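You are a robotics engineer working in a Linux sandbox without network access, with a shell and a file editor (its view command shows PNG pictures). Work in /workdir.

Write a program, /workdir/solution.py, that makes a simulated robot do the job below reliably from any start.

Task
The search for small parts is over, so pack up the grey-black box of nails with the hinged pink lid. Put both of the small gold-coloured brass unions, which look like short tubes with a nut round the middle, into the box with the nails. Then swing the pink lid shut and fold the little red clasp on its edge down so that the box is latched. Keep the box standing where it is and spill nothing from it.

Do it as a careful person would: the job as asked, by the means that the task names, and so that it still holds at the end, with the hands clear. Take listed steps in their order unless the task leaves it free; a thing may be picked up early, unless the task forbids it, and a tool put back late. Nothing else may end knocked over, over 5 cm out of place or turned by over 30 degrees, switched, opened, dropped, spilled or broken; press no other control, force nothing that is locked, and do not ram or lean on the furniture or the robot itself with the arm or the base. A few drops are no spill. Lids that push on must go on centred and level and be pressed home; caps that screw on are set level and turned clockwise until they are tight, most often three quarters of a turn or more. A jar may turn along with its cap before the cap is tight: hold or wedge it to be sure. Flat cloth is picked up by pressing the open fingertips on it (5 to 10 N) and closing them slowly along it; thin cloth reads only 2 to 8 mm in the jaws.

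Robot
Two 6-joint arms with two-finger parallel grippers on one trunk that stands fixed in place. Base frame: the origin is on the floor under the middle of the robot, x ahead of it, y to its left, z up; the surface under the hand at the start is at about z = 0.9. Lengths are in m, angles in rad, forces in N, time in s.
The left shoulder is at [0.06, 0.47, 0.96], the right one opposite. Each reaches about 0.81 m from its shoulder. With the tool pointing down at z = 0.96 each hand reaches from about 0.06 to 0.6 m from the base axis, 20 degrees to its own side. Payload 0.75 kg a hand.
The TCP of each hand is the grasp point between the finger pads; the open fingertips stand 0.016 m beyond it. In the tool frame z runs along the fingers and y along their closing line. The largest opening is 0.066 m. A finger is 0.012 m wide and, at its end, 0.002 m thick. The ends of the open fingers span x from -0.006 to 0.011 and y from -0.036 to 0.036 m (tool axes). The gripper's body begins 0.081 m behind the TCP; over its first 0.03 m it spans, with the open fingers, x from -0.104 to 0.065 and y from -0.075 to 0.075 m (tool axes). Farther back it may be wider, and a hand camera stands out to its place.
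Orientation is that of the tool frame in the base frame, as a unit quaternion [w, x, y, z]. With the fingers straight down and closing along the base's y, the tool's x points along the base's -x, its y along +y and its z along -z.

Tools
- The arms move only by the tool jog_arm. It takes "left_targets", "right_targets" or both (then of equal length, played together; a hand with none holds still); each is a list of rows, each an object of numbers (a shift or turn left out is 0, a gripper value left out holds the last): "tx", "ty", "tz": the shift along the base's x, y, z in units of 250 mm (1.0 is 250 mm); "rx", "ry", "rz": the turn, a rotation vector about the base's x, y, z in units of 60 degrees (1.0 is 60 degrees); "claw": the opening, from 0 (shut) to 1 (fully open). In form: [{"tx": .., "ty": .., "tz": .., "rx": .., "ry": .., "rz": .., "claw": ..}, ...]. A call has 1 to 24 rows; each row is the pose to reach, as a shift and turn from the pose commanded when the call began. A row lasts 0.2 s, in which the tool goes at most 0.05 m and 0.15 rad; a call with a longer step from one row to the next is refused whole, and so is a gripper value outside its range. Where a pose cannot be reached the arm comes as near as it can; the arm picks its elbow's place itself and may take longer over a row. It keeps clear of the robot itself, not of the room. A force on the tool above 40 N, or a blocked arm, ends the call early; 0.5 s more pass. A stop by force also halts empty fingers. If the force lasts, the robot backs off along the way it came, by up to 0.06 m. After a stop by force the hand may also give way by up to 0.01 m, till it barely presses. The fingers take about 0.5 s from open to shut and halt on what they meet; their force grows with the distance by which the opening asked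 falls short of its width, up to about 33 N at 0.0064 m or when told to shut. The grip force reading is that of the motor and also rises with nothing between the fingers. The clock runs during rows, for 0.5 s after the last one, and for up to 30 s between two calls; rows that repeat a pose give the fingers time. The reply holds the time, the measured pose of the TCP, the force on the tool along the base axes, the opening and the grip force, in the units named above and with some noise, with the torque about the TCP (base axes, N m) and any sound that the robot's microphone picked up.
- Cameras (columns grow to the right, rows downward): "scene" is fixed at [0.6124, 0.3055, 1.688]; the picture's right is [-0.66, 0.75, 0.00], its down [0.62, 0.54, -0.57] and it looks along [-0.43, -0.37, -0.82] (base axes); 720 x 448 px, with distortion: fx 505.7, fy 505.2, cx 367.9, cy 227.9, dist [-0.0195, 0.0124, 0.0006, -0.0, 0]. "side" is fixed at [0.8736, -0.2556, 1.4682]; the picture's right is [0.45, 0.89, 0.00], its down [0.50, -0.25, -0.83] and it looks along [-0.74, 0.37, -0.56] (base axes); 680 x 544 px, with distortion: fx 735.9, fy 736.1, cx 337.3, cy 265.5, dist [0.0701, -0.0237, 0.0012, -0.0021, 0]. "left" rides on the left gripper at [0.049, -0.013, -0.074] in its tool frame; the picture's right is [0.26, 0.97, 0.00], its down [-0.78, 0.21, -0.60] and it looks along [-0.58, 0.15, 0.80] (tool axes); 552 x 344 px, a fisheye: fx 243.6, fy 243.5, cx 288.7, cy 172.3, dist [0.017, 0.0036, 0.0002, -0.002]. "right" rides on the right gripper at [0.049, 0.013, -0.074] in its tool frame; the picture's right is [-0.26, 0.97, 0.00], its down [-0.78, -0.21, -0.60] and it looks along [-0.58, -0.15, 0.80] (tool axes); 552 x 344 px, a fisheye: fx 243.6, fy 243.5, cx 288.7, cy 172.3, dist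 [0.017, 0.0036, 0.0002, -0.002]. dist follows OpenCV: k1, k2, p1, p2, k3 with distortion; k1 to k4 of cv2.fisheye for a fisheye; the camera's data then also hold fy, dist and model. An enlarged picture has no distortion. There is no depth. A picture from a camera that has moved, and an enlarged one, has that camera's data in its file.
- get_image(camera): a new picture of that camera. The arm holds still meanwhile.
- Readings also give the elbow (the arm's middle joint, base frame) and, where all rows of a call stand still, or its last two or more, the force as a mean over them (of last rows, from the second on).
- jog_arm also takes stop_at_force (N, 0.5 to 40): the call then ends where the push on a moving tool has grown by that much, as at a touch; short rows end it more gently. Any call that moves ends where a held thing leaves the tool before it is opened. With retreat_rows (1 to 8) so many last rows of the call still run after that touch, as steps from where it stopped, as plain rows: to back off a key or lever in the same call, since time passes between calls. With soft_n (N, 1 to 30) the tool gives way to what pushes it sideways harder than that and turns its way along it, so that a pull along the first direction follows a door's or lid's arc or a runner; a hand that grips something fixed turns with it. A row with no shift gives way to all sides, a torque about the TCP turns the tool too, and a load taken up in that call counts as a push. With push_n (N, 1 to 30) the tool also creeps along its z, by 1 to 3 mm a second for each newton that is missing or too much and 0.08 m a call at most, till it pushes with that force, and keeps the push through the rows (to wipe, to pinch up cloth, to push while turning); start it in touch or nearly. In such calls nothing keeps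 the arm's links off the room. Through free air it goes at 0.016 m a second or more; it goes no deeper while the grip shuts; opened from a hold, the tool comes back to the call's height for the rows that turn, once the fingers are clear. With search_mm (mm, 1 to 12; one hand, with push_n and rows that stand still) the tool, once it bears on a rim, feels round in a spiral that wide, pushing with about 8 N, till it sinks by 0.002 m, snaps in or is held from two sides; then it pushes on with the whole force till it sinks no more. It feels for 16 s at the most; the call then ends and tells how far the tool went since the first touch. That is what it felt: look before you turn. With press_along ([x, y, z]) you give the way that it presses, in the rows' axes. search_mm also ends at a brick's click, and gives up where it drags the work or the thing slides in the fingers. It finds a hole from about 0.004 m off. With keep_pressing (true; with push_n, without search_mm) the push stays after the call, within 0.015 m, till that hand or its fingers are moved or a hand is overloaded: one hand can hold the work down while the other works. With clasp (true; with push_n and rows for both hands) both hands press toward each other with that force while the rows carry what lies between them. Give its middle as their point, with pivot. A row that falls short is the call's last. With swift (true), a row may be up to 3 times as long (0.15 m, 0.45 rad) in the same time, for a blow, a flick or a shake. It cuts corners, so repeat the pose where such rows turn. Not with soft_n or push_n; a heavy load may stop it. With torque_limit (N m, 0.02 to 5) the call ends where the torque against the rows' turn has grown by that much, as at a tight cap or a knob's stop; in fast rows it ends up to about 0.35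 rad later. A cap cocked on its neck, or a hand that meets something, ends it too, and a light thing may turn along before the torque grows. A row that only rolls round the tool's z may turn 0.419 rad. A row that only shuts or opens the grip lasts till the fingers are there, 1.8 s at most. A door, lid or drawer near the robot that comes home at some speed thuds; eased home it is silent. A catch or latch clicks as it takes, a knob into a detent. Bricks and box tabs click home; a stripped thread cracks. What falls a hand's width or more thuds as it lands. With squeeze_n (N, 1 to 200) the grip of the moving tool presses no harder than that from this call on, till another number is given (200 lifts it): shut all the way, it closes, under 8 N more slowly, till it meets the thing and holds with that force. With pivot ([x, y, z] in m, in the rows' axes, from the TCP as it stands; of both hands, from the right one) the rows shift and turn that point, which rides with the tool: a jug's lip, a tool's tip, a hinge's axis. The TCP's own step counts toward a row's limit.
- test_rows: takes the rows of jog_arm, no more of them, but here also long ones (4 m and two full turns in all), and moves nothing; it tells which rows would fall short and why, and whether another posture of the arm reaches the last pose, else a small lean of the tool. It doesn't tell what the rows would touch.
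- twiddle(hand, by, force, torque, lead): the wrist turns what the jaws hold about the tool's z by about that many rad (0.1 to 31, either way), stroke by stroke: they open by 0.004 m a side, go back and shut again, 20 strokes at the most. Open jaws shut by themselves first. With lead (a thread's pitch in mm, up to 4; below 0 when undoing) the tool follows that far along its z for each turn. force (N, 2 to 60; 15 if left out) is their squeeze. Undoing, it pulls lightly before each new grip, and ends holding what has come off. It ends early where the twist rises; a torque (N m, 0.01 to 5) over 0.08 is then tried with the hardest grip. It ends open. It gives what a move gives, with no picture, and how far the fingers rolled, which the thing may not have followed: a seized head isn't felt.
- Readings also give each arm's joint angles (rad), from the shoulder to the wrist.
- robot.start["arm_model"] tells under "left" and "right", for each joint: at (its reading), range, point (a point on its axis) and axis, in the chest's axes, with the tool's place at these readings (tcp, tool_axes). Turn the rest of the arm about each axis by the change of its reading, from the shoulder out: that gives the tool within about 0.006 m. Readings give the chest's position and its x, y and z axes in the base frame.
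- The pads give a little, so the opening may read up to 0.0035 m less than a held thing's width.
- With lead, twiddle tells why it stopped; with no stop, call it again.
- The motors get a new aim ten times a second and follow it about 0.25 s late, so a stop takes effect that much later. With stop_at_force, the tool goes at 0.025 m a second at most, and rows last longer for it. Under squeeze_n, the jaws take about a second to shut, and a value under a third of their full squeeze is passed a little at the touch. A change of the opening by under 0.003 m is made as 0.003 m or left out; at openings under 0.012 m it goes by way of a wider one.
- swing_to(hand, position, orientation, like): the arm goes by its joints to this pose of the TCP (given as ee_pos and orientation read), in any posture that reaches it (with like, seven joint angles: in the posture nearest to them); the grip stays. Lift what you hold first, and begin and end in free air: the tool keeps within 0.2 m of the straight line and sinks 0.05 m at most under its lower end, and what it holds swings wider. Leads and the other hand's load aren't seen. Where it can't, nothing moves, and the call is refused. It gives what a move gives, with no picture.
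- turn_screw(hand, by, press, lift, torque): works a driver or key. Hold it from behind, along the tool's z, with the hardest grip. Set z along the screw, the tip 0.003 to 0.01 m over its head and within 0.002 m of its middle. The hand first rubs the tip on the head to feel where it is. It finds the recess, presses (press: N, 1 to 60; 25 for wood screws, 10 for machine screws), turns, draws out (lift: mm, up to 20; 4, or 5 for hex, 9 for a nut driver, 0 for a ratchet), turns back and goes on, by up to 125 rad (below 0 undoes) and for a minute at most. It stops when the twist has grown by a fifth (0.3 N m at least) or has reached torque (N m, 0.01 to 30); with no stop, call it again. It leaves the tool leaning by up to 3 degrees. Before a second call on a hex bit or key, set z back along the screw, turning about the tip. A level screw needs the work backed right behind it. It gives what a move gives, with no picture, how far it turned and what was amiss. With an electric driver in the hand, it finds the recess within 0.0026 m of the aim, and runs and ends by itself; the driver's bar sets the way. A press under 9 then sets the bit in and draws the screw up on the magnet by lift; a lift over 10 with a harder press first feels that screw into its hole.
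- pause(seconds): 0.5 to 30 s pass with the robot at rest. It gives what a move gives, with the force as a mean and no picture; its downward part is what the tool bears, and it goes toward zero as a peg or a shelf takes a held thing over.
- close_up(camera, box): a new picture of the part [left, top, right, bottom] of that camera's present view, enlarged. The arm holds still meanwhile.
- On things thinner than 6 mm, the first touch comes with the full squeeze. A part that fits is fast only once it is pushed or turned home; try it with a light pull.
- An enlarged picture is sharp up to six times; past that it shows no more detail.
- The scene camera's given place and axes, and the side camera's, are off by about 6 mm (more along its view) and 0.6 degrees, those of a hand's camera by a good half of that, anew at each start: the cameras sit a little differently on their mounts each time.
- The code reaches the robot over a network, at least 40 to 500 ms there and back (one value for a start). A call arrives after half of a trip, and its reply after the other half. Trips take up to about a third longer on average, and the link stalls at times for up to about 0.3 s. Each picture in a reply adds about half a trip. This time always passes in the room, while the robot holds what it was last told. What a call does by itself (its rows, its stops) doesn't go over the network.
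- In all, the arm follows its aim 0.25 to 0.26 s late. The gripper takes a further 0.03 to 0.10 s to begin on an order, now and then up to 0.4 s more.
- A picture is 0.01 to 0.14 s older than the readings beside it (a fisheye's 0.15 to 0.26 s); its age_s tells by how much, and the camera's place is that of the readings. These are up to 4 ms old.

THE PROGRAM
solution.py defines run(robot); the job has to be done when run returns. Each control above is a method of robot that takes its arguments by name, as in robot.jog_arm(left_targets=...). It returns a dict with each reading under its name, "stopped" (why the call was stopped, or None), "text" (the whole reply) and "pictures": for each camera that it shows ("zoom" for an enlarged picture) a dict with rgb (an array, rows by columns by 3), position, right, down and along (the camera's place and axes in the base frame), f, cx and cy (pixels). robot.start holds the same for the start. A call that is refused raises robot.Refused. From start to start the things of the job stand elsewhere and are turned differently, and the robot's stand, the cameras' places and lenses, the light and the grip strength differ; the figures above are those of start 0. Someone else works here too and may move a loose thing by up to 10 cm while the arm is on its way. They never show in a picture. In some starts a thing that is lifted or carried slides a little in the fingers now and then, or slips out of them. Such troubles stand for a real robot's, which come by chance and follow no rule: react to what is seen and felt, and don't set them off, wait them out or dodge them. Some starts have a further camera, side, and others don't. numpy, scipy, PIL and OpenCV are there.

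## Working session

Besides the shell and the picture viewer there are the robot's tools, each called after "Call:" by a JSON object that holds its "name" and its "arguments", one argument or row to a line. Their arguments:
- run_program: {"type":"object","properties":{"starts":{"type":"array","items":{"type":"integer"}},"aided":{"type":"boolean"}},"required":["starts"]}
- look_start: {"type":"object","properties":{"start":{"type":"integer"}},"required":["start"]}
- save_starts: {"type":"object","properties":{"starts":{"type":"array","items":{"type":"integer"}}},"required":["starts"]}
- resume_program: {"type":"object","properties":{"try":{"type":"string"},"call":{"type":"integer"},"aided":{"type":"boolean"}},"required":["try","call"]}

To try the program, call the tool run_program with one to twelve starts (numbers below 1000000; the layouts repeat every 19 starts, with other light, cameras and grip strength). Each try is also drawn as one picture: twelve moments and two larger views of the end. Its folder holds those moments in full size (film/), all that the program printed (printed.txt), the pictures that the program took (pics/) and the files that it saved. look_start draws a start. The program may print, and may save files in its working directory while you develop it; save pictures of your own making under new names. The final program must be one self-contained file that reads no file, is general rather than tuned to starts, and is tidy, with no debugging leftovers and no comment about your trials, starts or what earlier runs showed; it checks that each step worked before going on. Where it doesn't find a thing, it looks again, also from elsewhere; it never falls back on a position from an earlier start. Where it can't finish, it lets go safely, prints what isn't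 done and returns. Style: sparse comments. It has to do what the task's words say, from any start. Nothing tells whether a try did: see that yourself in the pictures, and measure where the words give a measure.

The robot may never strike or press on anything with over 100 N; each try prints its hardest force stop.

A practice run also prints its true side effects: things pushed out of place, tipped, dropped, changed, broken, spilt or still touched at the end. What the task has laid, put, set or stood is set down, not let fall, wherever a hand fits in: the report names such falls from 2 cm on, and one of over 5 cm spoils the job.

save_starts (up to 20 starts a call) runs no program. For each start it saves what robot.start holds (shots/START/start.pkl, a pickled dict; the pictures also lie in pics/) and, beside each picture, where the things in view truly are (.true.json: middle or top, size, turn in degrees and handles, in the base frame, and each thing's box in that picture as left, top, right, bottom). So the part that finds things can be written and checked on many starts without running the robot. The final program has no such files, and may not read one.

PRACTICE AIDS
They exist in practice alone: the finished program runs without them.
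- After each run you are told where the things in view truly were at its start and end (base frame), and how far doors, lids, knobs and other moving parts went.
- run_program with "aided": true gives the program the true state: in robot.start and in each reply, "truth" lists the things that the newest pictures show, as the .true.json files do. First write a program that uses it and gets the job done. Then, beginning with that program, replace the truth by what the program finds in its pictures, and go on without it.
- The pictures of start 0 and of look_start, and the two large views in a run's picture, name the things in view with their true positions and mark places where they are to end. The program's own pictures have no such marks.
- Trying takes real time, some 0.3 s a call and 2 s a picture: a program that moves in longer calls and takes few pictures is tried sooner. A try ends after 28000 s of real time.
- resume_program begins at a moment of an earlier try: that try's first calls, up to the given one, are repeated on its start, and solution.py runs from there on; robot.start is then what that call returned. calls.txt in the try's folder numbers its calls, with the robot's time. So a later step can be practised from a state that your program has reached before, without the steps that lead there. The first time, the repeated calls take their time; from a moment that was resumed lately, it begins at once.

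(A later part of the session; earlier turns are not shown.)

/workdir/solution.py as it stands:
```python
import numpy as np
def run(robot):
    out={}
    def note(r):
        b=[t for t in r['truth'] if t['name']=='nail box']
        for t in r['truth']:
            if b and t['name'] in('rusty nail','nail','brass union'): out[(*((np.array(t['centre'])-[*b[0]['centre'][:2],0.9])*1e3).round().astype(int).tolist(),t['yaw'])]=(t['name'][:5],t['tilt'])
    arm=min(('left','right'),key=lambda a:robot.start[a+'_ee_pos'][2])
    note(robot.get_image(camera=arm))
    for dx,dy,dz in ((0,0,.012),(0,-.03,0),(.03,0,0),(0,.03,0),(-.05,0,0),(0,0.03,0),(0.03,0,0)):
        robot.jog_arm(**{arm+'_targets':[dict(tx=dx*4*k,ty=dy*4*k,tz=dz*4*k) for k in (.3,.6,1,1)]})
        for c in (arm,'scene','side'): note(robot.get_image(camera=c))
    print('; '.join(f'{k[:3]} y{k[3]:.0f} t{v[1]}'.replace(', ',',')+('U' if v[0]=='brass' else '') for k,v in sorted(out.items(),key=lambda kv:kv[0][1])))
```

View /workdir/v/a.png

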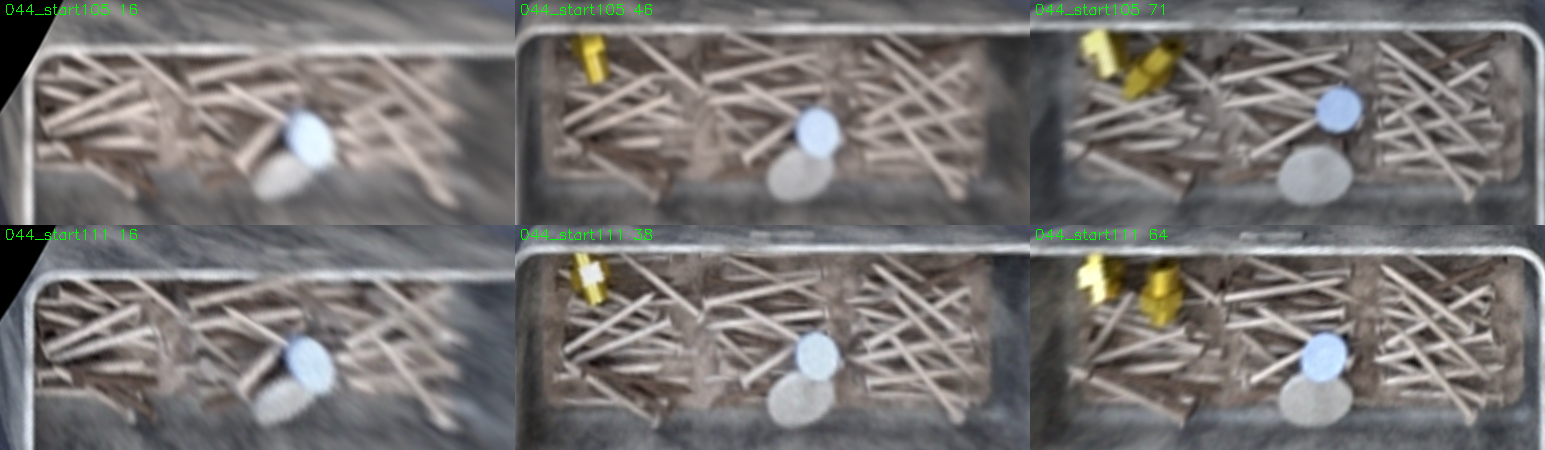

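```bash
cd /workdir && ls && wc -l src/*.py && cat mk.sh && cat src/a_core.py
```

```text
dev
mk.sh
mont.py
pics
runs
shots
solution.py
src
src_bak1
src_bak2
start0
summ.py
v
  433 src/a_core.py
  271 src/b_arm.py
  492 src/c_job.py
 1196 total
#!/bin/bash
cd /workdir; (cat src/a_core.py src/b_arm.py src/c_job.py; echo "VERBOSE=${1:-0}"; cat dev/dbg.py $2 dev/wrap.py) > solution.py; python3 -c "import ast;ast.parse(open('solution.py').read())"
"""Packs the two brass unions into the nail box, shuts its lid and latches the clasp."""
import itertools
from collections import namedtuple

import cv2
import numpy as np
from scipy.ndimage import map_coordinates
from scipy.spatial import cKDTree
from scipy.spatial.transform import Rotation

X, Y, UP = np.eye(3)
BENCH = 0.9
ROOM_GREY = np.array([90, 95, 100])

# Box frame: origin on the bench under the middle of the box, x toward the hinge.
BODY = np.array([0.0446, 0.1025, 0.034])
HINGE = np.array([0.046, 0.0, 0.035])
CLASP = np.array([-0.0445, 0.0, 0.044])
LID_TOP, LID_OPEN = 0.048, np.radians(166)
UNION_LENGTH, UNION_WIDTH = 0.024, 0.013
CARRY_HEIGHT, RELEASE_HEIGHT = 0.048, 0.02

# Hand poses are those of the point between the fingertips, TIP in the tool frame.
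TIP = np.array([0.004, 0.0, 0.016])
MAX_OPENING, FULL_SQUEEZE = 0.066, 200
CREEP = 0.003  # step per row while touching the box; a jolt would shake its contents about
FRICTION_LAG = np.array([0.0025, 0.0185, 0.006, 0.003, 0.0035, 0.002])

Spot = namedtuple("Spot", "middle axis doubt")
Fit = namedtuple("Fit", "score good visible shift spread")


class Trouble(Exception):
    pass


def unit(v):
    v = np.asarray(v, float)
    return v / np.linalg.norm(v, axis=-1, keepdims=True)


def angles(first, last, step):
    return np.radians(range(first, last + 1, step))


def rot(v):
    return cv2.Rodrigues(np.asarray(v, float))[0]


def rotvec(R):
    return Rotation.from_matrix(R).as_rotvec()


def frame(z, y):
    z = unit(z)
    y = unit(y - z * np.dot(y, z))
    return np.column_stack([np.cross(y, z), y, z])


def between(a, b, step, turn=0.1):
    """Poses from a (left out) to b."""
    shift, spin = b[0] - a[0], rotvec(b[1] @ a[1].T)
    n = int(max(np.linalg.norm(shift) / step, np.linalg.norm(spin) / turn)) + 1
    return [(a[0] + shift * i / n, rot(spin * i / n) @ a[1]) for i in range(1, n + 1)]


# ---------------------------------------------------------------- shapes

def rounded(half_x, half_y, radius, z, shift=0.0):
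    angle = (np.arange(4)[:, None] + np.linspace(0, 1, 6)) * np.pi / 2
    x = np.array([[1], [-1], [-1], [1]]) * (half_x - radius) + radius * np.cos(angle)
    y = np.array([[1], [1], [-1], [-1]]) * (half_y - radius) + radius * np.sin(angle)
    return np.column_stack([x.ravel() + shift, y.ravel(), np.full(x.size, z)])


def swung(points, angle):
    return (points - HINGE) @ rot(Y * angle).T + HINGE


def outline(points, eye):
    """Samples of a convex body's silhouette, with their tangents and outward directions."""
    middle = points.mean(0)
    local = (points - eye) @ frame(middle - eye, unit([0.1, 1, 0.2]))
    hull = points[cv2.convexHull((1000 * local[:, :2] / local[:, 2:]).astype(np.float32), returnPoints=False).ravel()]
    sides = np.roll(hull, -1, 0) - hull
    ends = np.r_[0, np.cumsum(np.linalg.norm(sides, axis=1))]
    along = np.arange(0.002, ends[-1], 0.004)
    k = np.searchsorted(ends, along) - 1
    samples = hull[k] + unit(sides[k]) * (along - ends[k])[:, None]
    return np.stack([samples, unit(sides[k]), unit(samples - middle)])


def box_edges(eye, lid_angle):
    lid = np.vstack([rounded(0.044, 0.103, 0.0123, 0.0368, 0.0012), rounded(0.044, 0.103, 0.0123, 0.0468, 0.0012),
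                     rounded(0.0428, 0.1018, 0.0111, 0.048, 0.0012)])
    lid = outline(swung(lid, lid_angle), eye)
    if lid_angle == 0:
        return lid
    rim = outline(rounded(BODY[0], BODY[1], 0.0125, BODY[2]), eye)
    return np.concatenate([lid[:, lid[0, :, 0] > HINGE[0] + 0.01], rim[:, rim[0, :, 0] < HINGE[0] - 0.01]], 1)


def finger_edges(opening):
    """The edges of both fingertips as the hand camera sees them, measured from TIP."""
    back, across = np.linspace(0.002, 0.03, 14), np.linspace(0.0015, 0.0085, 6)
    lines = [([0.0049, 0.0016, 0], [0.204, 0.425, -1], [1, 1, 0.6], back),
             ([-0.0051, 0, 0], [-0.357, 0.099, -1], [-1, -1, 0], back),
             ([-0.0051, 0, 0], X, [0, -1, 1], across)]
    rows = [(start + Y * opening / 2 + t * np.array(way), unit(way), unit(out))
            for start, way, out, steps in lines for t in steps]
    one = np.array(rows).transpose(1, 0, 2)
    return np.concatenate([one, one * [1, -1, 1]], 1)


def finger_points(opening, grow=0.0):
    """Points on the outside of each finger, measured from TIP."""
    back = np.array([0, 0.004, 0.009, 0.015, 0.022, 0.03, 0.04, 0.05, 0.062, 0.074])
    knots = [0, 0.035, 0.05, 0.074]
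    low = np.interp(back, knots, [-0.005, -0.018, -0.024, -0.028]) - grow
    high = np.interp(back, knots, [0.005, 0.012, 0.022, 0.032]) + grow
    outer = np.interp(back, knots, [0.0016, 0.017, 0.022, 0.023]) + grow
    one = np.vstack([np.column_stack([x, opening / 2 + y, grow - back])
                     for x in (low, high) for y in (0 * back - grow, outer)])
    return one, one * [1, -1, 1]


def palm_points():
    """Points on the outside of the gripper's body and its camera, measured from TIP."""
    body = (-0.108, 0.03), (-0.07, 0.03), (-0.03, 0.04), (-0.024, 0.075), (0.028, 0.075), (0.035, 0.04)
    camera = (0.045, -0.08), (0.066, -0.092), (0.06, -0.115)
    return np.array([[x, side * y, z] for side in (1, -1) for z in (-0.092, -0.127) for x, y in body]
                    + [[x, side * 0.025, z] for side in (1, 0, -1) for x, z in camera])


def union_points(spot):
    around = 0.005 * np.vstack([np.eye(3), -np.eye(3)])
    return np.vstack([spot.middle + along * spot.axis + around for along in (-0.008, 0.008)])


def gap_to(points, low, high):
    outside = np.maximum(low - points, points - high)
    return (np.linalg.norm(np.maximum(outside, 0), axis=1) + np.minimum(outside.max(1), 0)).min()


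def gap_to_lid(points, lid_angle):
    shut = swung(points, -lid_angle)
    return min(gap_to(shut, [-0.044, -0.103, 0.036], [0.046, 0.103, 0.048]),
               gap_to(shut, [-0.067, -0.013, 0.03], [-0.044, 0.013, 0.046]))


def gap_to_box(points, lid_angle):
    return min(gap_to(points, BODY * [-1, -1, 0], BODY), gap_to_lid(points, lid_angle))


def gap_to_walls(points, lid_angle):
    quarter = np.column_stack([np.abs(points[:, :2]), points[:, 2]])
    return min(gap_to(quarter, [BODY[0] - 0.004, 0, 0], BODY), gap_to(quarter, [0, BODY[1] - 0.005, 0], BODY),
               gap_to_lid(points, lid_angle))


# ---------------------------------------------------------------- seeing

def white_balance(picture):
    """Gains that take out a camera's colour cast and exposure, from a picture of much of the room."""
    rgb = picture["rgb"].reshape(-1, 3).astype(float)
    tones = rgb[(rgb.min(1) > 25) & (rgb.max(1) < 235)]
    return np.float32(ROOM_GREY / np.median(tones / tones[:, 1:2], 0) / np.median(tones[:, 1]))


class View:
    def __init__(self, picture, gains=1):
        self.rgb = picture["rgb"].astype(np.float32)
        self.balanced = np.where(self.rgb > 250, 255, np.minimum(self.rgb * gains, 255))
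        self.p = np.array(picture["position"], float)
        axes = np.column_stack([picture["right"], picture["down"], picture["along"]])
        self.R = Rotation.from_matrix(axes).as_matrix()
        self.f = np.array([picture["f"], picture.get("fy", picture["f"])], float)
        self.c = np.array([picture["cx"], picture["cy"]], float)
        self.fisheye = picture.get("model") == "fisheye"
        self.dist = np.array(picture.get("dist", np.zeros(5)), float)
        rows, columns = np.indices(self.rgb.shape[:2])
        black_rim = (np.hypot(columns - self.c[0], rows - self.c[1]) > self.f[0]) & (self.rgb.max(2) < 6)
        self.hidden = cv2.dilate((black_rim & self.fisheye).astype(np.uint8), np.ones((11, 11), np.uint8))

    def pixels(self, local):
        x, y, z = np.moveaxis(local, -1, 0)
        d = self.dist
        if self.fisheye:
            r = np.hypot(x, y) + 1e-12
            t = np.arctan2(r, z)
            k = t * np.polyval([d[3], d[2], d[1], d[0], 1], t * t) / r
            return np.stack([x * k, y * k], -1) * self.f + self.c
        x, y = x / np.maximum(z, 1e-3), y / np.maximum(z, 1e-3)
        r2 = np.minimum(x * x + y * y, 1.5)
        k = np.polyval([d[4], d[1], d[0], 1], r2)
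        return np.stack([x * k + 2 * d[2] * x * y + d[3] * (r2 + 2 * x * x),
                         y * k + 2 * d[3] * x * y + d[2] * (r2 + 2 * y * y)], -1) * self.f + self.c

    def project(self, points):
        return self.pixels((points - self.p) @ self.R)

    def rays(self, uv):
        K = np.array([[self.f[0], 0, self.c[0]], [0, self.f[1], self.c[1]], [0, 0, 1]])
        undo = cv2.fisheye.undistortPoints if self.fisheye else cv2.undistortPoints
        xy = undo(np.array(uv, float).reshape(-1, 1, 2), K, self.dist).reshape(-1, 2)
        return unit(np.column_stack([xy, np.ones(len(xy))])) @ self.R.T

    def colours(self, blur):
        return np.moveaxis(cv2.GaussianBlur(self.balanced, (0, 0), blur), -1, 0)

    def pink(self):
        r, g, b = self.colours(1)
        return (r > 150) & ((r - g > 0.07 * r) | (r > 245)) & (r - g < 0.5 * r) & (np.abs(g - b) < 0.12 * r)

    def gold(self):
        r, g, b = self.colours(0.7)
        warm = (r + g) / 2
        return ((warm - b > 0.26 * warm + 6) & (g > 0.65 * r) & (g < 1.1 * r)).astype(np.uint8)

    def share(self, mask, points):
        """The part of these points, among those in sight, that falls on the mask."""
        uv = self.project(points)
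        in_sight = sample(self.hidden, uv, 0, 1) == 0
        return sample(mask.astype(np.uint8), uv, 0)[in_sight].sum() / (in_sight.sum() + 3)

    def bright_red(self):
        return (3 * self.rgb[..., 0] - self.rgb[..., 1] - self.rgb[..., 2]) / 8

    def dark(self):
        return -self.rgb.mean(2) / 2.5


def sample(image, uv, order=1, outside=0.0):
    return map_coordinates(image, [uv[..., 1], uv[..., 0]], order=order, cval=outside)


class EdgeFit:
    """Finds the camera's pose from a model's edges, as a shift and turn from a guess."""

    def __init__(self, view, image, edges, p, R, spread):
        self.view, self.edges, self.p, self.R, self.prior = view, edges, p, R, np.linalg.inv(spread)
        self.image = cv2.GaussianBlur(image, (0, 0), 0.7)

    def pixels(self, points, d):
        return self.view.pixels((points - self.p - d[:3]) @ (rot(d[3:]) @ self.R))

    def lines(self, d):
        points, along, out = self.edges(self.p + d[:3])
        uv = self.pixels(points, d)
        tangent = unit(self.pixels(points + 1e-4 * along, d) - uv)
        normal = tangent[:, ::-1] * [1, -1]
        normal *= np.sign(np.sum((self.pixels(points + 1e-4 * out, d) - uv) * normal, 1))[:, None]
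        return points, uv, tangent, normal

    def misses(self, points, uv, normal, d):
        """How far each edge lies from uv, in pixels, and how that changes with the pose."""
        miss = [np.sum((self.pixels(points, d + e) - uv) * normal, 1) for e in 1e-5 * np.eye(7, 6, -1)]
        return miss[0], (np.array(miss[1:]) - miss[0]).T / 1e-5

    def guesses(self):
        """Random search from coarse to fine, for poses that put the edges on steps in the picture."""
        points, uv, _, normal = (a[::2] for a in self.lines(np.zeros(6)))
        J = self.misses(points, uv, normal, np.zeros(6))[1]
        rng, seeds = np.random.default_rng(0), np.zeros((1, 6))
        for blur, stride, keep in ((5, np.inf, 64), (4, 4, 40), (3, 4, 24), (2.5, 2.5, 12), (2, 2, 8), (1.5, 1, 5)):
            root = np.linalg.cholesky(np.linalg.inv(J.T @ J / len(J) / stride ** 2 + self.prior))
            d = seeds[:, None] + np.linspace(0, 2, 4000 // len(seeds))[:, None] ** 0.4 * (
                rng.standard_normal((len(seeds), 4000 // len(seeds), 6)) @ root.T)
            flat = d.reshape(-1, 6)
            turns = Rotation.from_rotvec(flat[:, 3:]).as_matrix() @ self.R
            uv = self.view.pixels((points - self.p - flat[:, None, :3]) @ turns)
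            slopes = np.gradient(blur * cv2.GaussianBlur(self.image, (0, 0), blur))
            gy, gx = (sample(g * (self.view.hidden == 0), uv, 0) for g in slopes)
            score = np.clip(-gx * normal[:, 0] - gy * normal[:, 1], -2, 8).sum(1) - np.sum(flat @ self.prior * flat, 1)
            if len(seeds) > 1:
                winners = score.reshape(d.shape[:2]).argmax(1) + np.arange(len(seeds)) * d.shape[1]
                flat, score = flat[winners], score[winners]
            seeds = flat[np.argsort(-score)[:keep]]
        return seeds

    def measure(self, d, reach):
        points, uv, tangent, normal = self.lines(d)
        steps = np.arange(-reach - 1, reach + 1.1, 0.5)
        across = uv[:, None] + steps[:, None] * normal[:, None]
        profile = sum(sample(self.image, across + k * tangent[:, None]) for k in (-1.5, 0, 1.5)) / 3
        hidden = sample(self.view.hidden, across, 0, 1) > 0
        drop = -np.gradient(profile, 0.5, axis=1) * ~hidden
        k = 1 + np.argmax((drop * np.exp(-0.5 * (steps / (reach + 1)) ** 2))[:, 1:-1], 1)
        a, b, c = (drop[np.arange(len(k)), k + i] for i in (-1, 0, 1))
        offset = steps[k] + 0.5 * np.clip(0.5 * (a - c) / np.minimum(a - 2 * b + c, -1e-6), -1, 1)
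        visible = ~hidden[:, len(steps) // 2]
        ok = visible & (b > 1)
        return points[ok], (uv + offset[:, None] * normal)[ok], normal[ok], b[ok], visible.sum()

    def refine(self, d):
        for reach in (7, 5, 3, 3, 2, 2):
            points, uv, normal, strength, visible = self.measure(d, reach)
            noise = np.hypot(0.5, 0.0004 * self.view.f[0] / np.linalg.norm(points - self.p, axis=1))
            scale = np.maximum(noise, reach / 3)
            for _ in range(3):
                miss, J = self.misses(points, uv, normal, d)
                weight = 0.25 / (1 + (miss / scale) ** 2) ** 2 / scale ** 2
                H = J.T @ (J * weight[:, None]) + self.prior
                d = d - np.linalg.solve(H, J.T @ (weight * miss) + self.prior @ d)
        miss = np.abs(miss) / (1.6 * noise)
        score = np.sum(np.minimum(strength, 8) / (1 + miss ** 4)) - 2 * d @ self.prior @ d
        return Fit(score, np.sum(miss < 1), visible, d, np.linalg.inv(H))

    def best(self):
        return max((self.refine(d) for d in self.guesses()), key=lambda fit: fit.score)


class Belief:
    """Kalman filter over each arm's joint offsets and camera mount, and the pose of the box."""

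    ARM = [0.015, 0.025, 0.03, 0.035, 0.045, 0.045] + [0.004] * 3 + [0.007] * 3

    def __init__(self):
        self.x = np.r_[np.zeros(26), BENCH, 0.0]
        self.P = np.diag(np.square(self.ARM * 2 + [0, 0, 0.004, 0]))

    def box(self, x=None):
        x = self.x if x is None else x
        return x[24:27], rot(UP * x[27])

    def to_base(self, points):
        p, R = self.box()
        return p + np.asarray(points, float) @ R.T

    def to_box(self, points):
        p, R = self.box()
        return (points - p) @ R

    def loosen(self, where, by):
        self.P[where, where] += np.square(by)

    def box_may_have_moved(self, by):
        self.loosen([24, 25, 27], [by, by, 6 * by])

    def put_box(self, x, y, yaw):
        self.x[[24, 25, 27]] = x, y, yaw
        self.box_may_have_moved(0.01)

    def doubt_arm(self, first):
        self.loosen(first + np.arange(6), 0.5 * np.array(self.ARM[:6]))

    def slopes(self, function):
        here = function(self.x)
        return np.array([(function(self.x + e) - here) / 1e-5 for e in 1e-5 * np.eye(len(self.x))]).T

    def learn(self, miss, noise):
        """Takes in that the number miss(x) is zero, within this noise."""
        a = self.slopes(miss)
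        gain = self.P @ a / (a @ self.P @ a + noise ** 2)
        self.x, self.P = self.x - gain * miss(self.x), self.P - np.outer(gain, a @ self.P)

    def fit(self, view, image, edges, camera, slack, least, share=0.78):
        """Fits the edges from camera(x), the camera's pose in their frame, and learns from a good fit."""
        p, R = camera(self.x)

        def shift(x):
            p2, R2 = camera(x)
            return np.r_[p2 - p, rotvec(R2 @ R.T)]

        A = self.slopes(shift)
        known = A @ self.P @ A.T
        spread = known + np.diag(np.square(np.repeat(slack, 3)))
        _, good, visible, d, after = EdgeFit(view, image, edges, p, R, spread).best()
        if good < max(least, share * visible) or d @ np.linalg.solve(spread, d) > 40:
            return False
        wanted = known @ np.linalg.solve(spread, d)
        for _ in range(2):
            self.x = self.x + self.P @ A.T @ np.linalg.solve(known, wanted - shift(self.x))
        gain = self.P @ A.T @ np.linalg.inv(spread)
        self.P = self.P - gain @ (spread - after) @ gain.T
        return True


def locate_box(views, bench, lid_angle):
    """Rough x, y and yaw of the box, from the pink of its lid and the rust of its nails."""
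    cell, half = 0.004, 42
    grid = np.stack(np.meshgrid(np.arange(0, 0.85, cell), np.arange(-0.7, 0.7, cell), indexing="ij"), -1)
    pink, rust = np.zeros((2,) + grid.shape[:2], np.float32)
    for view in views:
        (r, g, b), is_pink = view.colours(1), view.pink()
        is_rust = (r > b + 2) & (r > g) & (r > 70) & ~is_pink
        for layer, mask, z in ((pink, is_pink, 0.045), (rust, is_rust, 0.018)):
            uv = view.project(np.dstack([grid, np.full(grid.shape[:2], bench + z)]))
            layer += sample(mask.astype(np.float32), uv)
    patch = np.stack(np.mgrid[-half:half + 1, -half:half + 1], -1) * cell
    lid_x = swung(UP * 0.042, lid_angle)[0]
    best = (0, None)
    for yaw in angles(-180, 177, 3):
        u, v = np.moveaxis(patch @ rot(UP * yaw)[:2, :2], -1, 0)
        off_lid = np.maximum(np.abs(u - lid_x) - 0.044, np.abs(v) - 0.103)
        lid, body = off_lid < 0, (np.abs(u) < 0.04) & (np.abs(v) < 0.1)
        shape = lid - 0.5 * (~lid & (off_lid < 0.02))
        score = (cv2.matchTemplate(np.minimum(pink, 1.2), shape.astype(np.float32), cv2.TM_CCORR) / lid.sum()
                 + 0.2 * cv2.matchTemplate(np.minimum(rust, 1), body.astype(np.float32), cv2.TM_CCORR) / body.sum())
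        i, j = np.unravel_index(score.argmax(), score.shape)
        if score[i, j] > max(best[0], 0.4):
            best = (score[i, j], (*grid[i + half, j + half], yaw))
    return best[1]


def gold_spots(view, height):
    """Union-sized patches of brass, taken to lie at this height."""
    (r, g, b), gold = view.colours(0.7), view.gold()
    glare = (np.minimum(r, g) > np.maximum(170, b + 8)) & (cv2.dilate(gold, np.ones((11, 11), np.uint8)) > 0)
    joined = cv2.morphologyEx(gold | glare, cv2.MORPH_CLOSE, np.ones((5, 5), np.uint8))
    count, labels, stats, centres = cv2.connectedComponentsWithStats(joined)
    spots = []
    for k in range(1, count):
        ray = view.rays(centres[k])[0]
        if ray[2] > -0.35 or stats[k, 4] < 10:
            continue
        depth = (height - view.p[2]) / ray[2]
        area = stats[k, 4] * (depth / view.f[0]) ** 2
        if not 6e-5 < area < 5.5e-4:
            continue
        patch = labels == k
        richness = np.percentile(1 - 2 * b[patch] / (r + g + 1)[patch], 88)
        rays = view.rays(np.argwhere(patch)[:, ::-1])
        flat = rays * (depth / (rays @ ray))[:, None] - ray * depth
        _, sizes, axes = np.linalg.svd(flat - flat.mean(0), full_matrices=False)
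        length, width = sizes[:2] * np.sqrt(12 / len(flat))
        if richness > 0.4 and 0.01 < length < 0.034 and 0.005 < width < 0.02:
            size = 2 * int(0.012 * view.f[0] / depth) + 3
            around = (cv2.dilate(patch.astype(np.uint8), np.ones((size, size), np.uint8)) > 0) & ~patch
            doubt = 10 * max(0, 0.55 - richness) + 3 * np.mean(g[around] > 130) + abs(np.log(area / 2.5e-4))
            spots.append(Spot(view.p + ray * depth, unit(np.cross(np.cross(ray, axes[0]), UP)), doubt))
    return spots
```

```bash
cd /workdir && cat src/b_arm.py
```

```text
# ---------------------------------------------------------------- moving

class Arm:
    """One arm's kinematics and readings, and the pose that it was last told."""

    def __init__(self, start, side, belief):
        self.side, self.belief = side, belief
        self.first = 0 if side == "left" else 12
        model = start["arm_model"][side]
        chest, origin = np.array(start["chest axes"], float).T, np.array(start["chest position"], float)
        self.joints = [i for i, axis in enumerate(model["axis"]) if np.linalg.norm(axis) > 0.5]
        self.zero, self.limits, points, axes = (
            np.array(model[key], float)[self.joints] for key in ("at", "range", "point", "axis"))
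        self.points, self.axes = points @ chest.T + origin, unit(axes @ chest.T)
        self.tool = Rotation.from_matrix(chest @ np.array(model["tool_axes"], float).T).as_matrix()
        self.tip = chest @ model["tcp"] + origin + self.tool @ TIP
        self.base, self.shoulder = self.points[0], self.points[1]
        self.read(start)
        self.aim, self.told, self.claw = self.q, self.chain(self.q)[:2], 1.0
        self.lens = View(start["pictures"][side])
        self.lens.hidden[:15] = 1
        self.mount = (self.lens.p - self.told[0]) @ self.told[1], self.told[1].T @ self.lens.R
        self.hide_fingers(self.lens, MAX_OPENING, 0.004)

    def read(self, reply):
        self.q = np.array(reply[self.side + "_joint angles"], float)[self.joints]
        self.opening = reply[self.side + "_grip_width"]
        self.force = np.array(reply[self.side + "_force"], float)

    def chain(self, q):
        R, t, points, axes = np.eye(3), np.zeros(3), [], []
        for point, axis, angle in zip(self.points, self.axes, q - self.zero):
            points.append(R @ point + t)
            axes.append(R @ axis)
            R = R @ rot(axis * angle)
            t = points[-1] - R @ point
        return R @ self.tip + t, R @ self.tool, np.array(points), np.array(axes)

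    def pose(self, q=None, x=None):
        x = self.belief.x if x is None else x
        return self.chain((self.q if q is None else q) + x[self.first:self.first + 6])[:2]

    def camera_on_hand(self, x):
        error = x[self.first + 6:self.first + 12]
        return self.mount[0] + error[:3], rot(error[3:]) @ self.mount[1]

    def camera(self, x):
        (p, R), (cp, cR) = self.pose(x=x), self.camera_on_hand(x)
        return p + R @ cp, R @ cR

    def hide_fingers(self, view, opening, margin):
        view.p, view.R = self.camera_on_hand(self.belief.x)
        for points in finger_points(opening, margin):
            uv = view.project(points)
            below = uv * [1, 0] + [0, len(view.hidden)]
            cv2.fillConvexPoly(view.hidden, cv2.convexHull(np.vstack([uv, below]).astype(np.int32)), 1)

    def unseen(self, points, p, R):
        """The part of these points that the camera would miss from this pose of the open hand."""
        return sample(self.lens.hidden, self.lens.project((points - p) @ R), 0, 1).mean()

    def solve(self, p, R, q=None):
        """Joint readings that put the fingertips at this pose, or None if that is out of easy reach."""
        offsets, fresh = self.belief.x[self.first:self.first + 6], q is None
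        if fresh:
            q = self.zero.copy()
            old, new = self.points[4] - self.base, p - 0.216 * R[:, 2] - self.base
            q[0] += np.arctan2(np.cross(old, new)[2], old[:2] @ new[:2]) * self.axes[0, 2]
            q[1:] = 0.1, 1.3, 0, 1.4, 0
            _, R0, _, axes = self.chain(q)
            q[5] = np.arctan2(np.cross(R0[:, 0], R[:, 0]) @ axes[5], R0[:, 0] @ R[:, 0])
        q = q + offsets
        for _ in range(25):
            p0, R0, points, axes = self.chain(q)
            miss = np.r_[p - p0, cv2.Rodrigues(R @ R0.T)[0].ravel()]
            if np.abs(miss).max() < 1e-4:
                q = q - offsets
                if fresh:
                    q[5] = (q[5] + np.pi) % (2 * np.pi) - np.pi
                inside = np.all((q > self.limits[:, 0] + 0.07) & (q < self.limits[:, 1] - 0.07))
                return q if inside and q[2] > 0.4 and q[4] > 0.2 else None
            J = np.vstack([np.cross(axes, p0 - points).T, axes.T])
            step = J.T @ np.linalg.solve(J @ J.T + 1e-5 * np.eye(6), miss)
            q = q + step * min(1, 0.5 / np.abs(step).max())
        return None

    def strain(self, poses):
        """How awkward the worst of these poses is; infinite if the arm cannot pass through them."""
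        q, worst = None, 0.0
        for p, R in poses:
            q = self.solve(p, R, q)
            if q is None or q[2] < 0.7 or q[4] < 0.3 or abs(q[5]) > 2.85:
                return np.inf
            worst = max(worst, 4 * max(0, 1.05 - q[2]) + 2 * max(0, 0.6 - q[4]) + 0.1 * abs(q[5]))
        return worst

    def path(self, poses, step, turn=0.1):
        """Joint readings along straight lines through these poses."""
        path, last = [self.q], self.pose()
        for pose in poses:
            for p, R in between(last, pose, step, turn):
                q = self.solve(p, R, path[-1])
                if q is not None:
                    path.append(q)
            last = pose
        if np.linalg.norm(self.pose(path[-1])[0] - last[0]) > 0.002:
            raise Trouble(f"the {self.side} arm cannot reach a pose that it needs")
        return path[1:] or path

    def raised(self, q, height):
        """Joint readings that lift the hand from q to this height by the shoulder alone, which is always in reach."""
        path = [q]
        while self.pose(path[-1])[0][2] < height and len(path) < 20:
            path.append(path[-1] - [0, 0.03, 0, 0, 0, 0])
        return path[1:] or path

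    def aims(self, path):
        """Leads each joint by the lag that its friction causes."""
        aims, last, way = [], self.q, np.zeros(6)
        for q in path:
            moves = np.abs(q - last) > 0.002
            way, last = np.where(moves, np.sign(q - last), way), np.where(moves, q, last)
            aims.append(q + way * FRICTION_LAG)
        return aims

    def assume(self, aim):
        self.aim, self.told = aim, self.chain(aim)[:2]

    def row(self, pose, claw):
        shift = (pose[0] - pose[1] @ TIP - self.told[0] + self.told[1] @ TIP) / 0.25
        spin = rotvec(pose[1] @ self.told[1].T) / (np.pi / 3)
        return dict(zip(("tx", "ty", "tz", "rx", "ry", "rz", "claw"), map(float, (*shift, *spin, claw))))


class Body:
    """The robot: its calls, its pictures and the belief that they build up."""

    def __init__(self, robot):
        self.robot, self.belief = robot, Belief()
        self.arms = [Arm(robot.start, side, self.belief) for side in ("left", "right")]
        self.gains = {name: white_balance(picture) for name, picture in robot.start["pictures"].items()}
        self.fixed = [name for name in ("scene", "side") if name in robot.start["pictures"]]
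        self.lid_angle, self.lid_touched, self.heard = LID_OPEN, False, ""

    @property
    def bench(self):
        return self.belief.x[26]

    def take(self, reply):
        for arm in self.arms:
            arm.read(reply)
        self.heard += "".join(line for line in reply["text"].split("\n") if line.startswith("heard"))
        return reply

    def drive(self, aims, openings=None, **options):
        """Plays lists of joint aims, one list an arm. Returns False if the robot stopped early."""
        poses = {arm: [arm.told] + [arm.chain(q)[:2] for q in qs] for arm, qs in aims.items()}
        rows = []
        for i in range(max(map(len, aims.values()))):
            parts = {arm: between(ps[min(i, len(ps) - 1)], ps[min(i + 1, len(ps) - 1)], 0.042, 0.13)
                     for arm, ps in poses.items()}
            claw = {arm: openings[i] / MAX_OPENING if openings else arm.claw for arm in aims}
            for k in range(max(map(len, parts.values()))):
                rows.append({arm: (ps[min(k, len(ps) - 1)], claw[arm]) for arm, ps in parts.items()})
        rows.append(rows[-1])
        for i in range(0, len(rows), 22):
            part = rows[i:i + 22]
            reply = self.take(self.robot.jog_arm(
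                **{arm.side + "_targets": [arm.row(*row[arm]) for row in part] for arm in aims}, **options))
            for arm in aims:
                arm.aim, (arm.told, arm.claw) = aims[arm][-1], part[-1][arm]
                if reply["stopped"]:
                    arm.assume(arm.q)
            if reply["stopped"]:
                return False
        return True

    def follow(self, paths, free=True, **options):
        aims = {arm: arm.aims(path) for arm, path in paths.items()}
        if not self.drive(aims, **options):
            return False
        if free:
            for arm, path in paths.items():
                arm.assume(arm.aim + 0.8 * (arm.q - path[-1]))
        return True

    def move(self, arm, poses, step=0.015, tolerance=None, **options):
        if not self.follow({arm: arm.path(poses, step)}, **options):
            return False
        for _ in range(4 if tolerance else 0):
            if np.linalg.norm(arm.pose()[0] - poses[-1][0]) < tolerance:
                break
            if not self.follow({arm: arm.path(poses[-1:], 0.005)}, **options):
                return False
        return True

    def overhead(self, arm, p, R):
        """A path that keeps well over everything on the bench, and ends at or over this pose."""
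        level, goal = self.bench + 0.1, arm.solve(p, R)
        if goal is None:
            raise Trouble(f"the {arm.side} arm cannot reach a pose that it needs")
        path = arm.raised(arm.q, level)
        q0, q1 = path[-1], arm.raised(goal, level)[-1]
        p0, above = arm.pose(q0)[0], arm.pose(q1)[0]
        n = int(max(np.linalg.norm(above - p0) / 0.025, np.abs(q1 - q0).max() / 0.1)) + 1
        for s in np.arange(1, n + 1) / n:
            q = q0 + s * (q1 - q0)
            straight = arm.solve(p0 + s * (above - p0), arm.pose(q)[1], q)
            path.append(q if straight is None else straight)
        return path

    def travel(self, arm, p, R, opening=None, tolerance=0.004):
        path = self.overhead(arm, p, R)
        if opening is not None:
            arm.claw = opening / MAX_OPENING
        if not (self.follow({arm: path}) and self.move(arm, [(p, R)], tolerance=tolerance)):
            raise Trouble(f"the {arm.side} arm was stopped on its way")

    def grip(self, arm, opening, squeeze=FULL_SQUEEZE):
        arm.claw = min(1.0, opening / MAX_OPENING)
        rows = [arm.row(arm.told, arm.claw)] * 3
        self.take(self.robot.jog_arm(**{arm.side + "_targets": rows}, squeeze_n=squeeze))

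    def ease(self, arm, aim):
        n = int(np.linalg.norm(arm.chain(aim)[0] - arm.told[0]) / CREEP) + 1
        return self.drive({arm: list(np.linspace(arm.aim, aim, n + 1)[1:])})

    def press(self, arm, depth):
        """Lowers the aim of a hand that already bears on something."""
        p, R = arm.pose(arm.aim)
        aim = arm.solve(p - depth * UP, R, arm.aim)
        return aim is None or self.ease(arm, aim)

    def park(self, *arms):
        paths = {}
        for arm in arms:
            p = np.array([arm.base[0] + 0.22, 0.85 * arm.base[1], self.bench + 0.2])
            if np.linalg.norm(arm.pose()[0] - p) > 0.04:
                paths[arm] = self.overhead(arm, p, frame(-UP, Y))
        if paths and not self.follow(paths):
            raise Trouble("an arm was stopped on its way back")

    def picture(self, name):
        return View(self.robot.get_image(camera=name)["pictures"][name], self.gains[name])

    def look(self, arm, least=30, share=0.78):
        """A hand camera's picture, which also refines the belief; tells whether the box was found in it."""
        view, belief = self.picture(arm.side), self.belief
        if arm.opening > MAX_OPENING - 0.002:
            edges = finger_edges(arm.opening)
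            belief.fit(view, view.dark(), lambda eye: edges, arm.camera_on_hand, (0.0005, 0.001), 35)
        arm.hide_fingers(view, arm.opening, 0.002)
        view.p, view.R = arm.camera(belief.x)
        top = np.array(list(itertools.product(np.linspace(-0.03, 0.03, 7), np.linspace(-0.08, 0.08, 17), [LID_TOP])))
        if self.lid_touched:
            light = view.colours(2)[0] > 160
            match, angle = max((view.share(light, belief.to_base(swung(top, a))), a) for a in (0, LID_OPEN))
            if match > 0.6:
                self.lid_angle = angle

        def camera(x):
            (p, R), (box_p, box_R) = arm.camera(x), belief.box(x)
            return (p - box_p) @ box_R, box_R.T @ R

        belief.loosen(np.arange(6) + arm.first, 0.0007)
        found = belief.fit(view, view.bright_red(), lambda eye: box_edges(eye, self.lid_angle),
                           camera, (0.0006, 0.002), least, share)
        view.p, view.R = arm.camera(belief.x)
        return view, found
```

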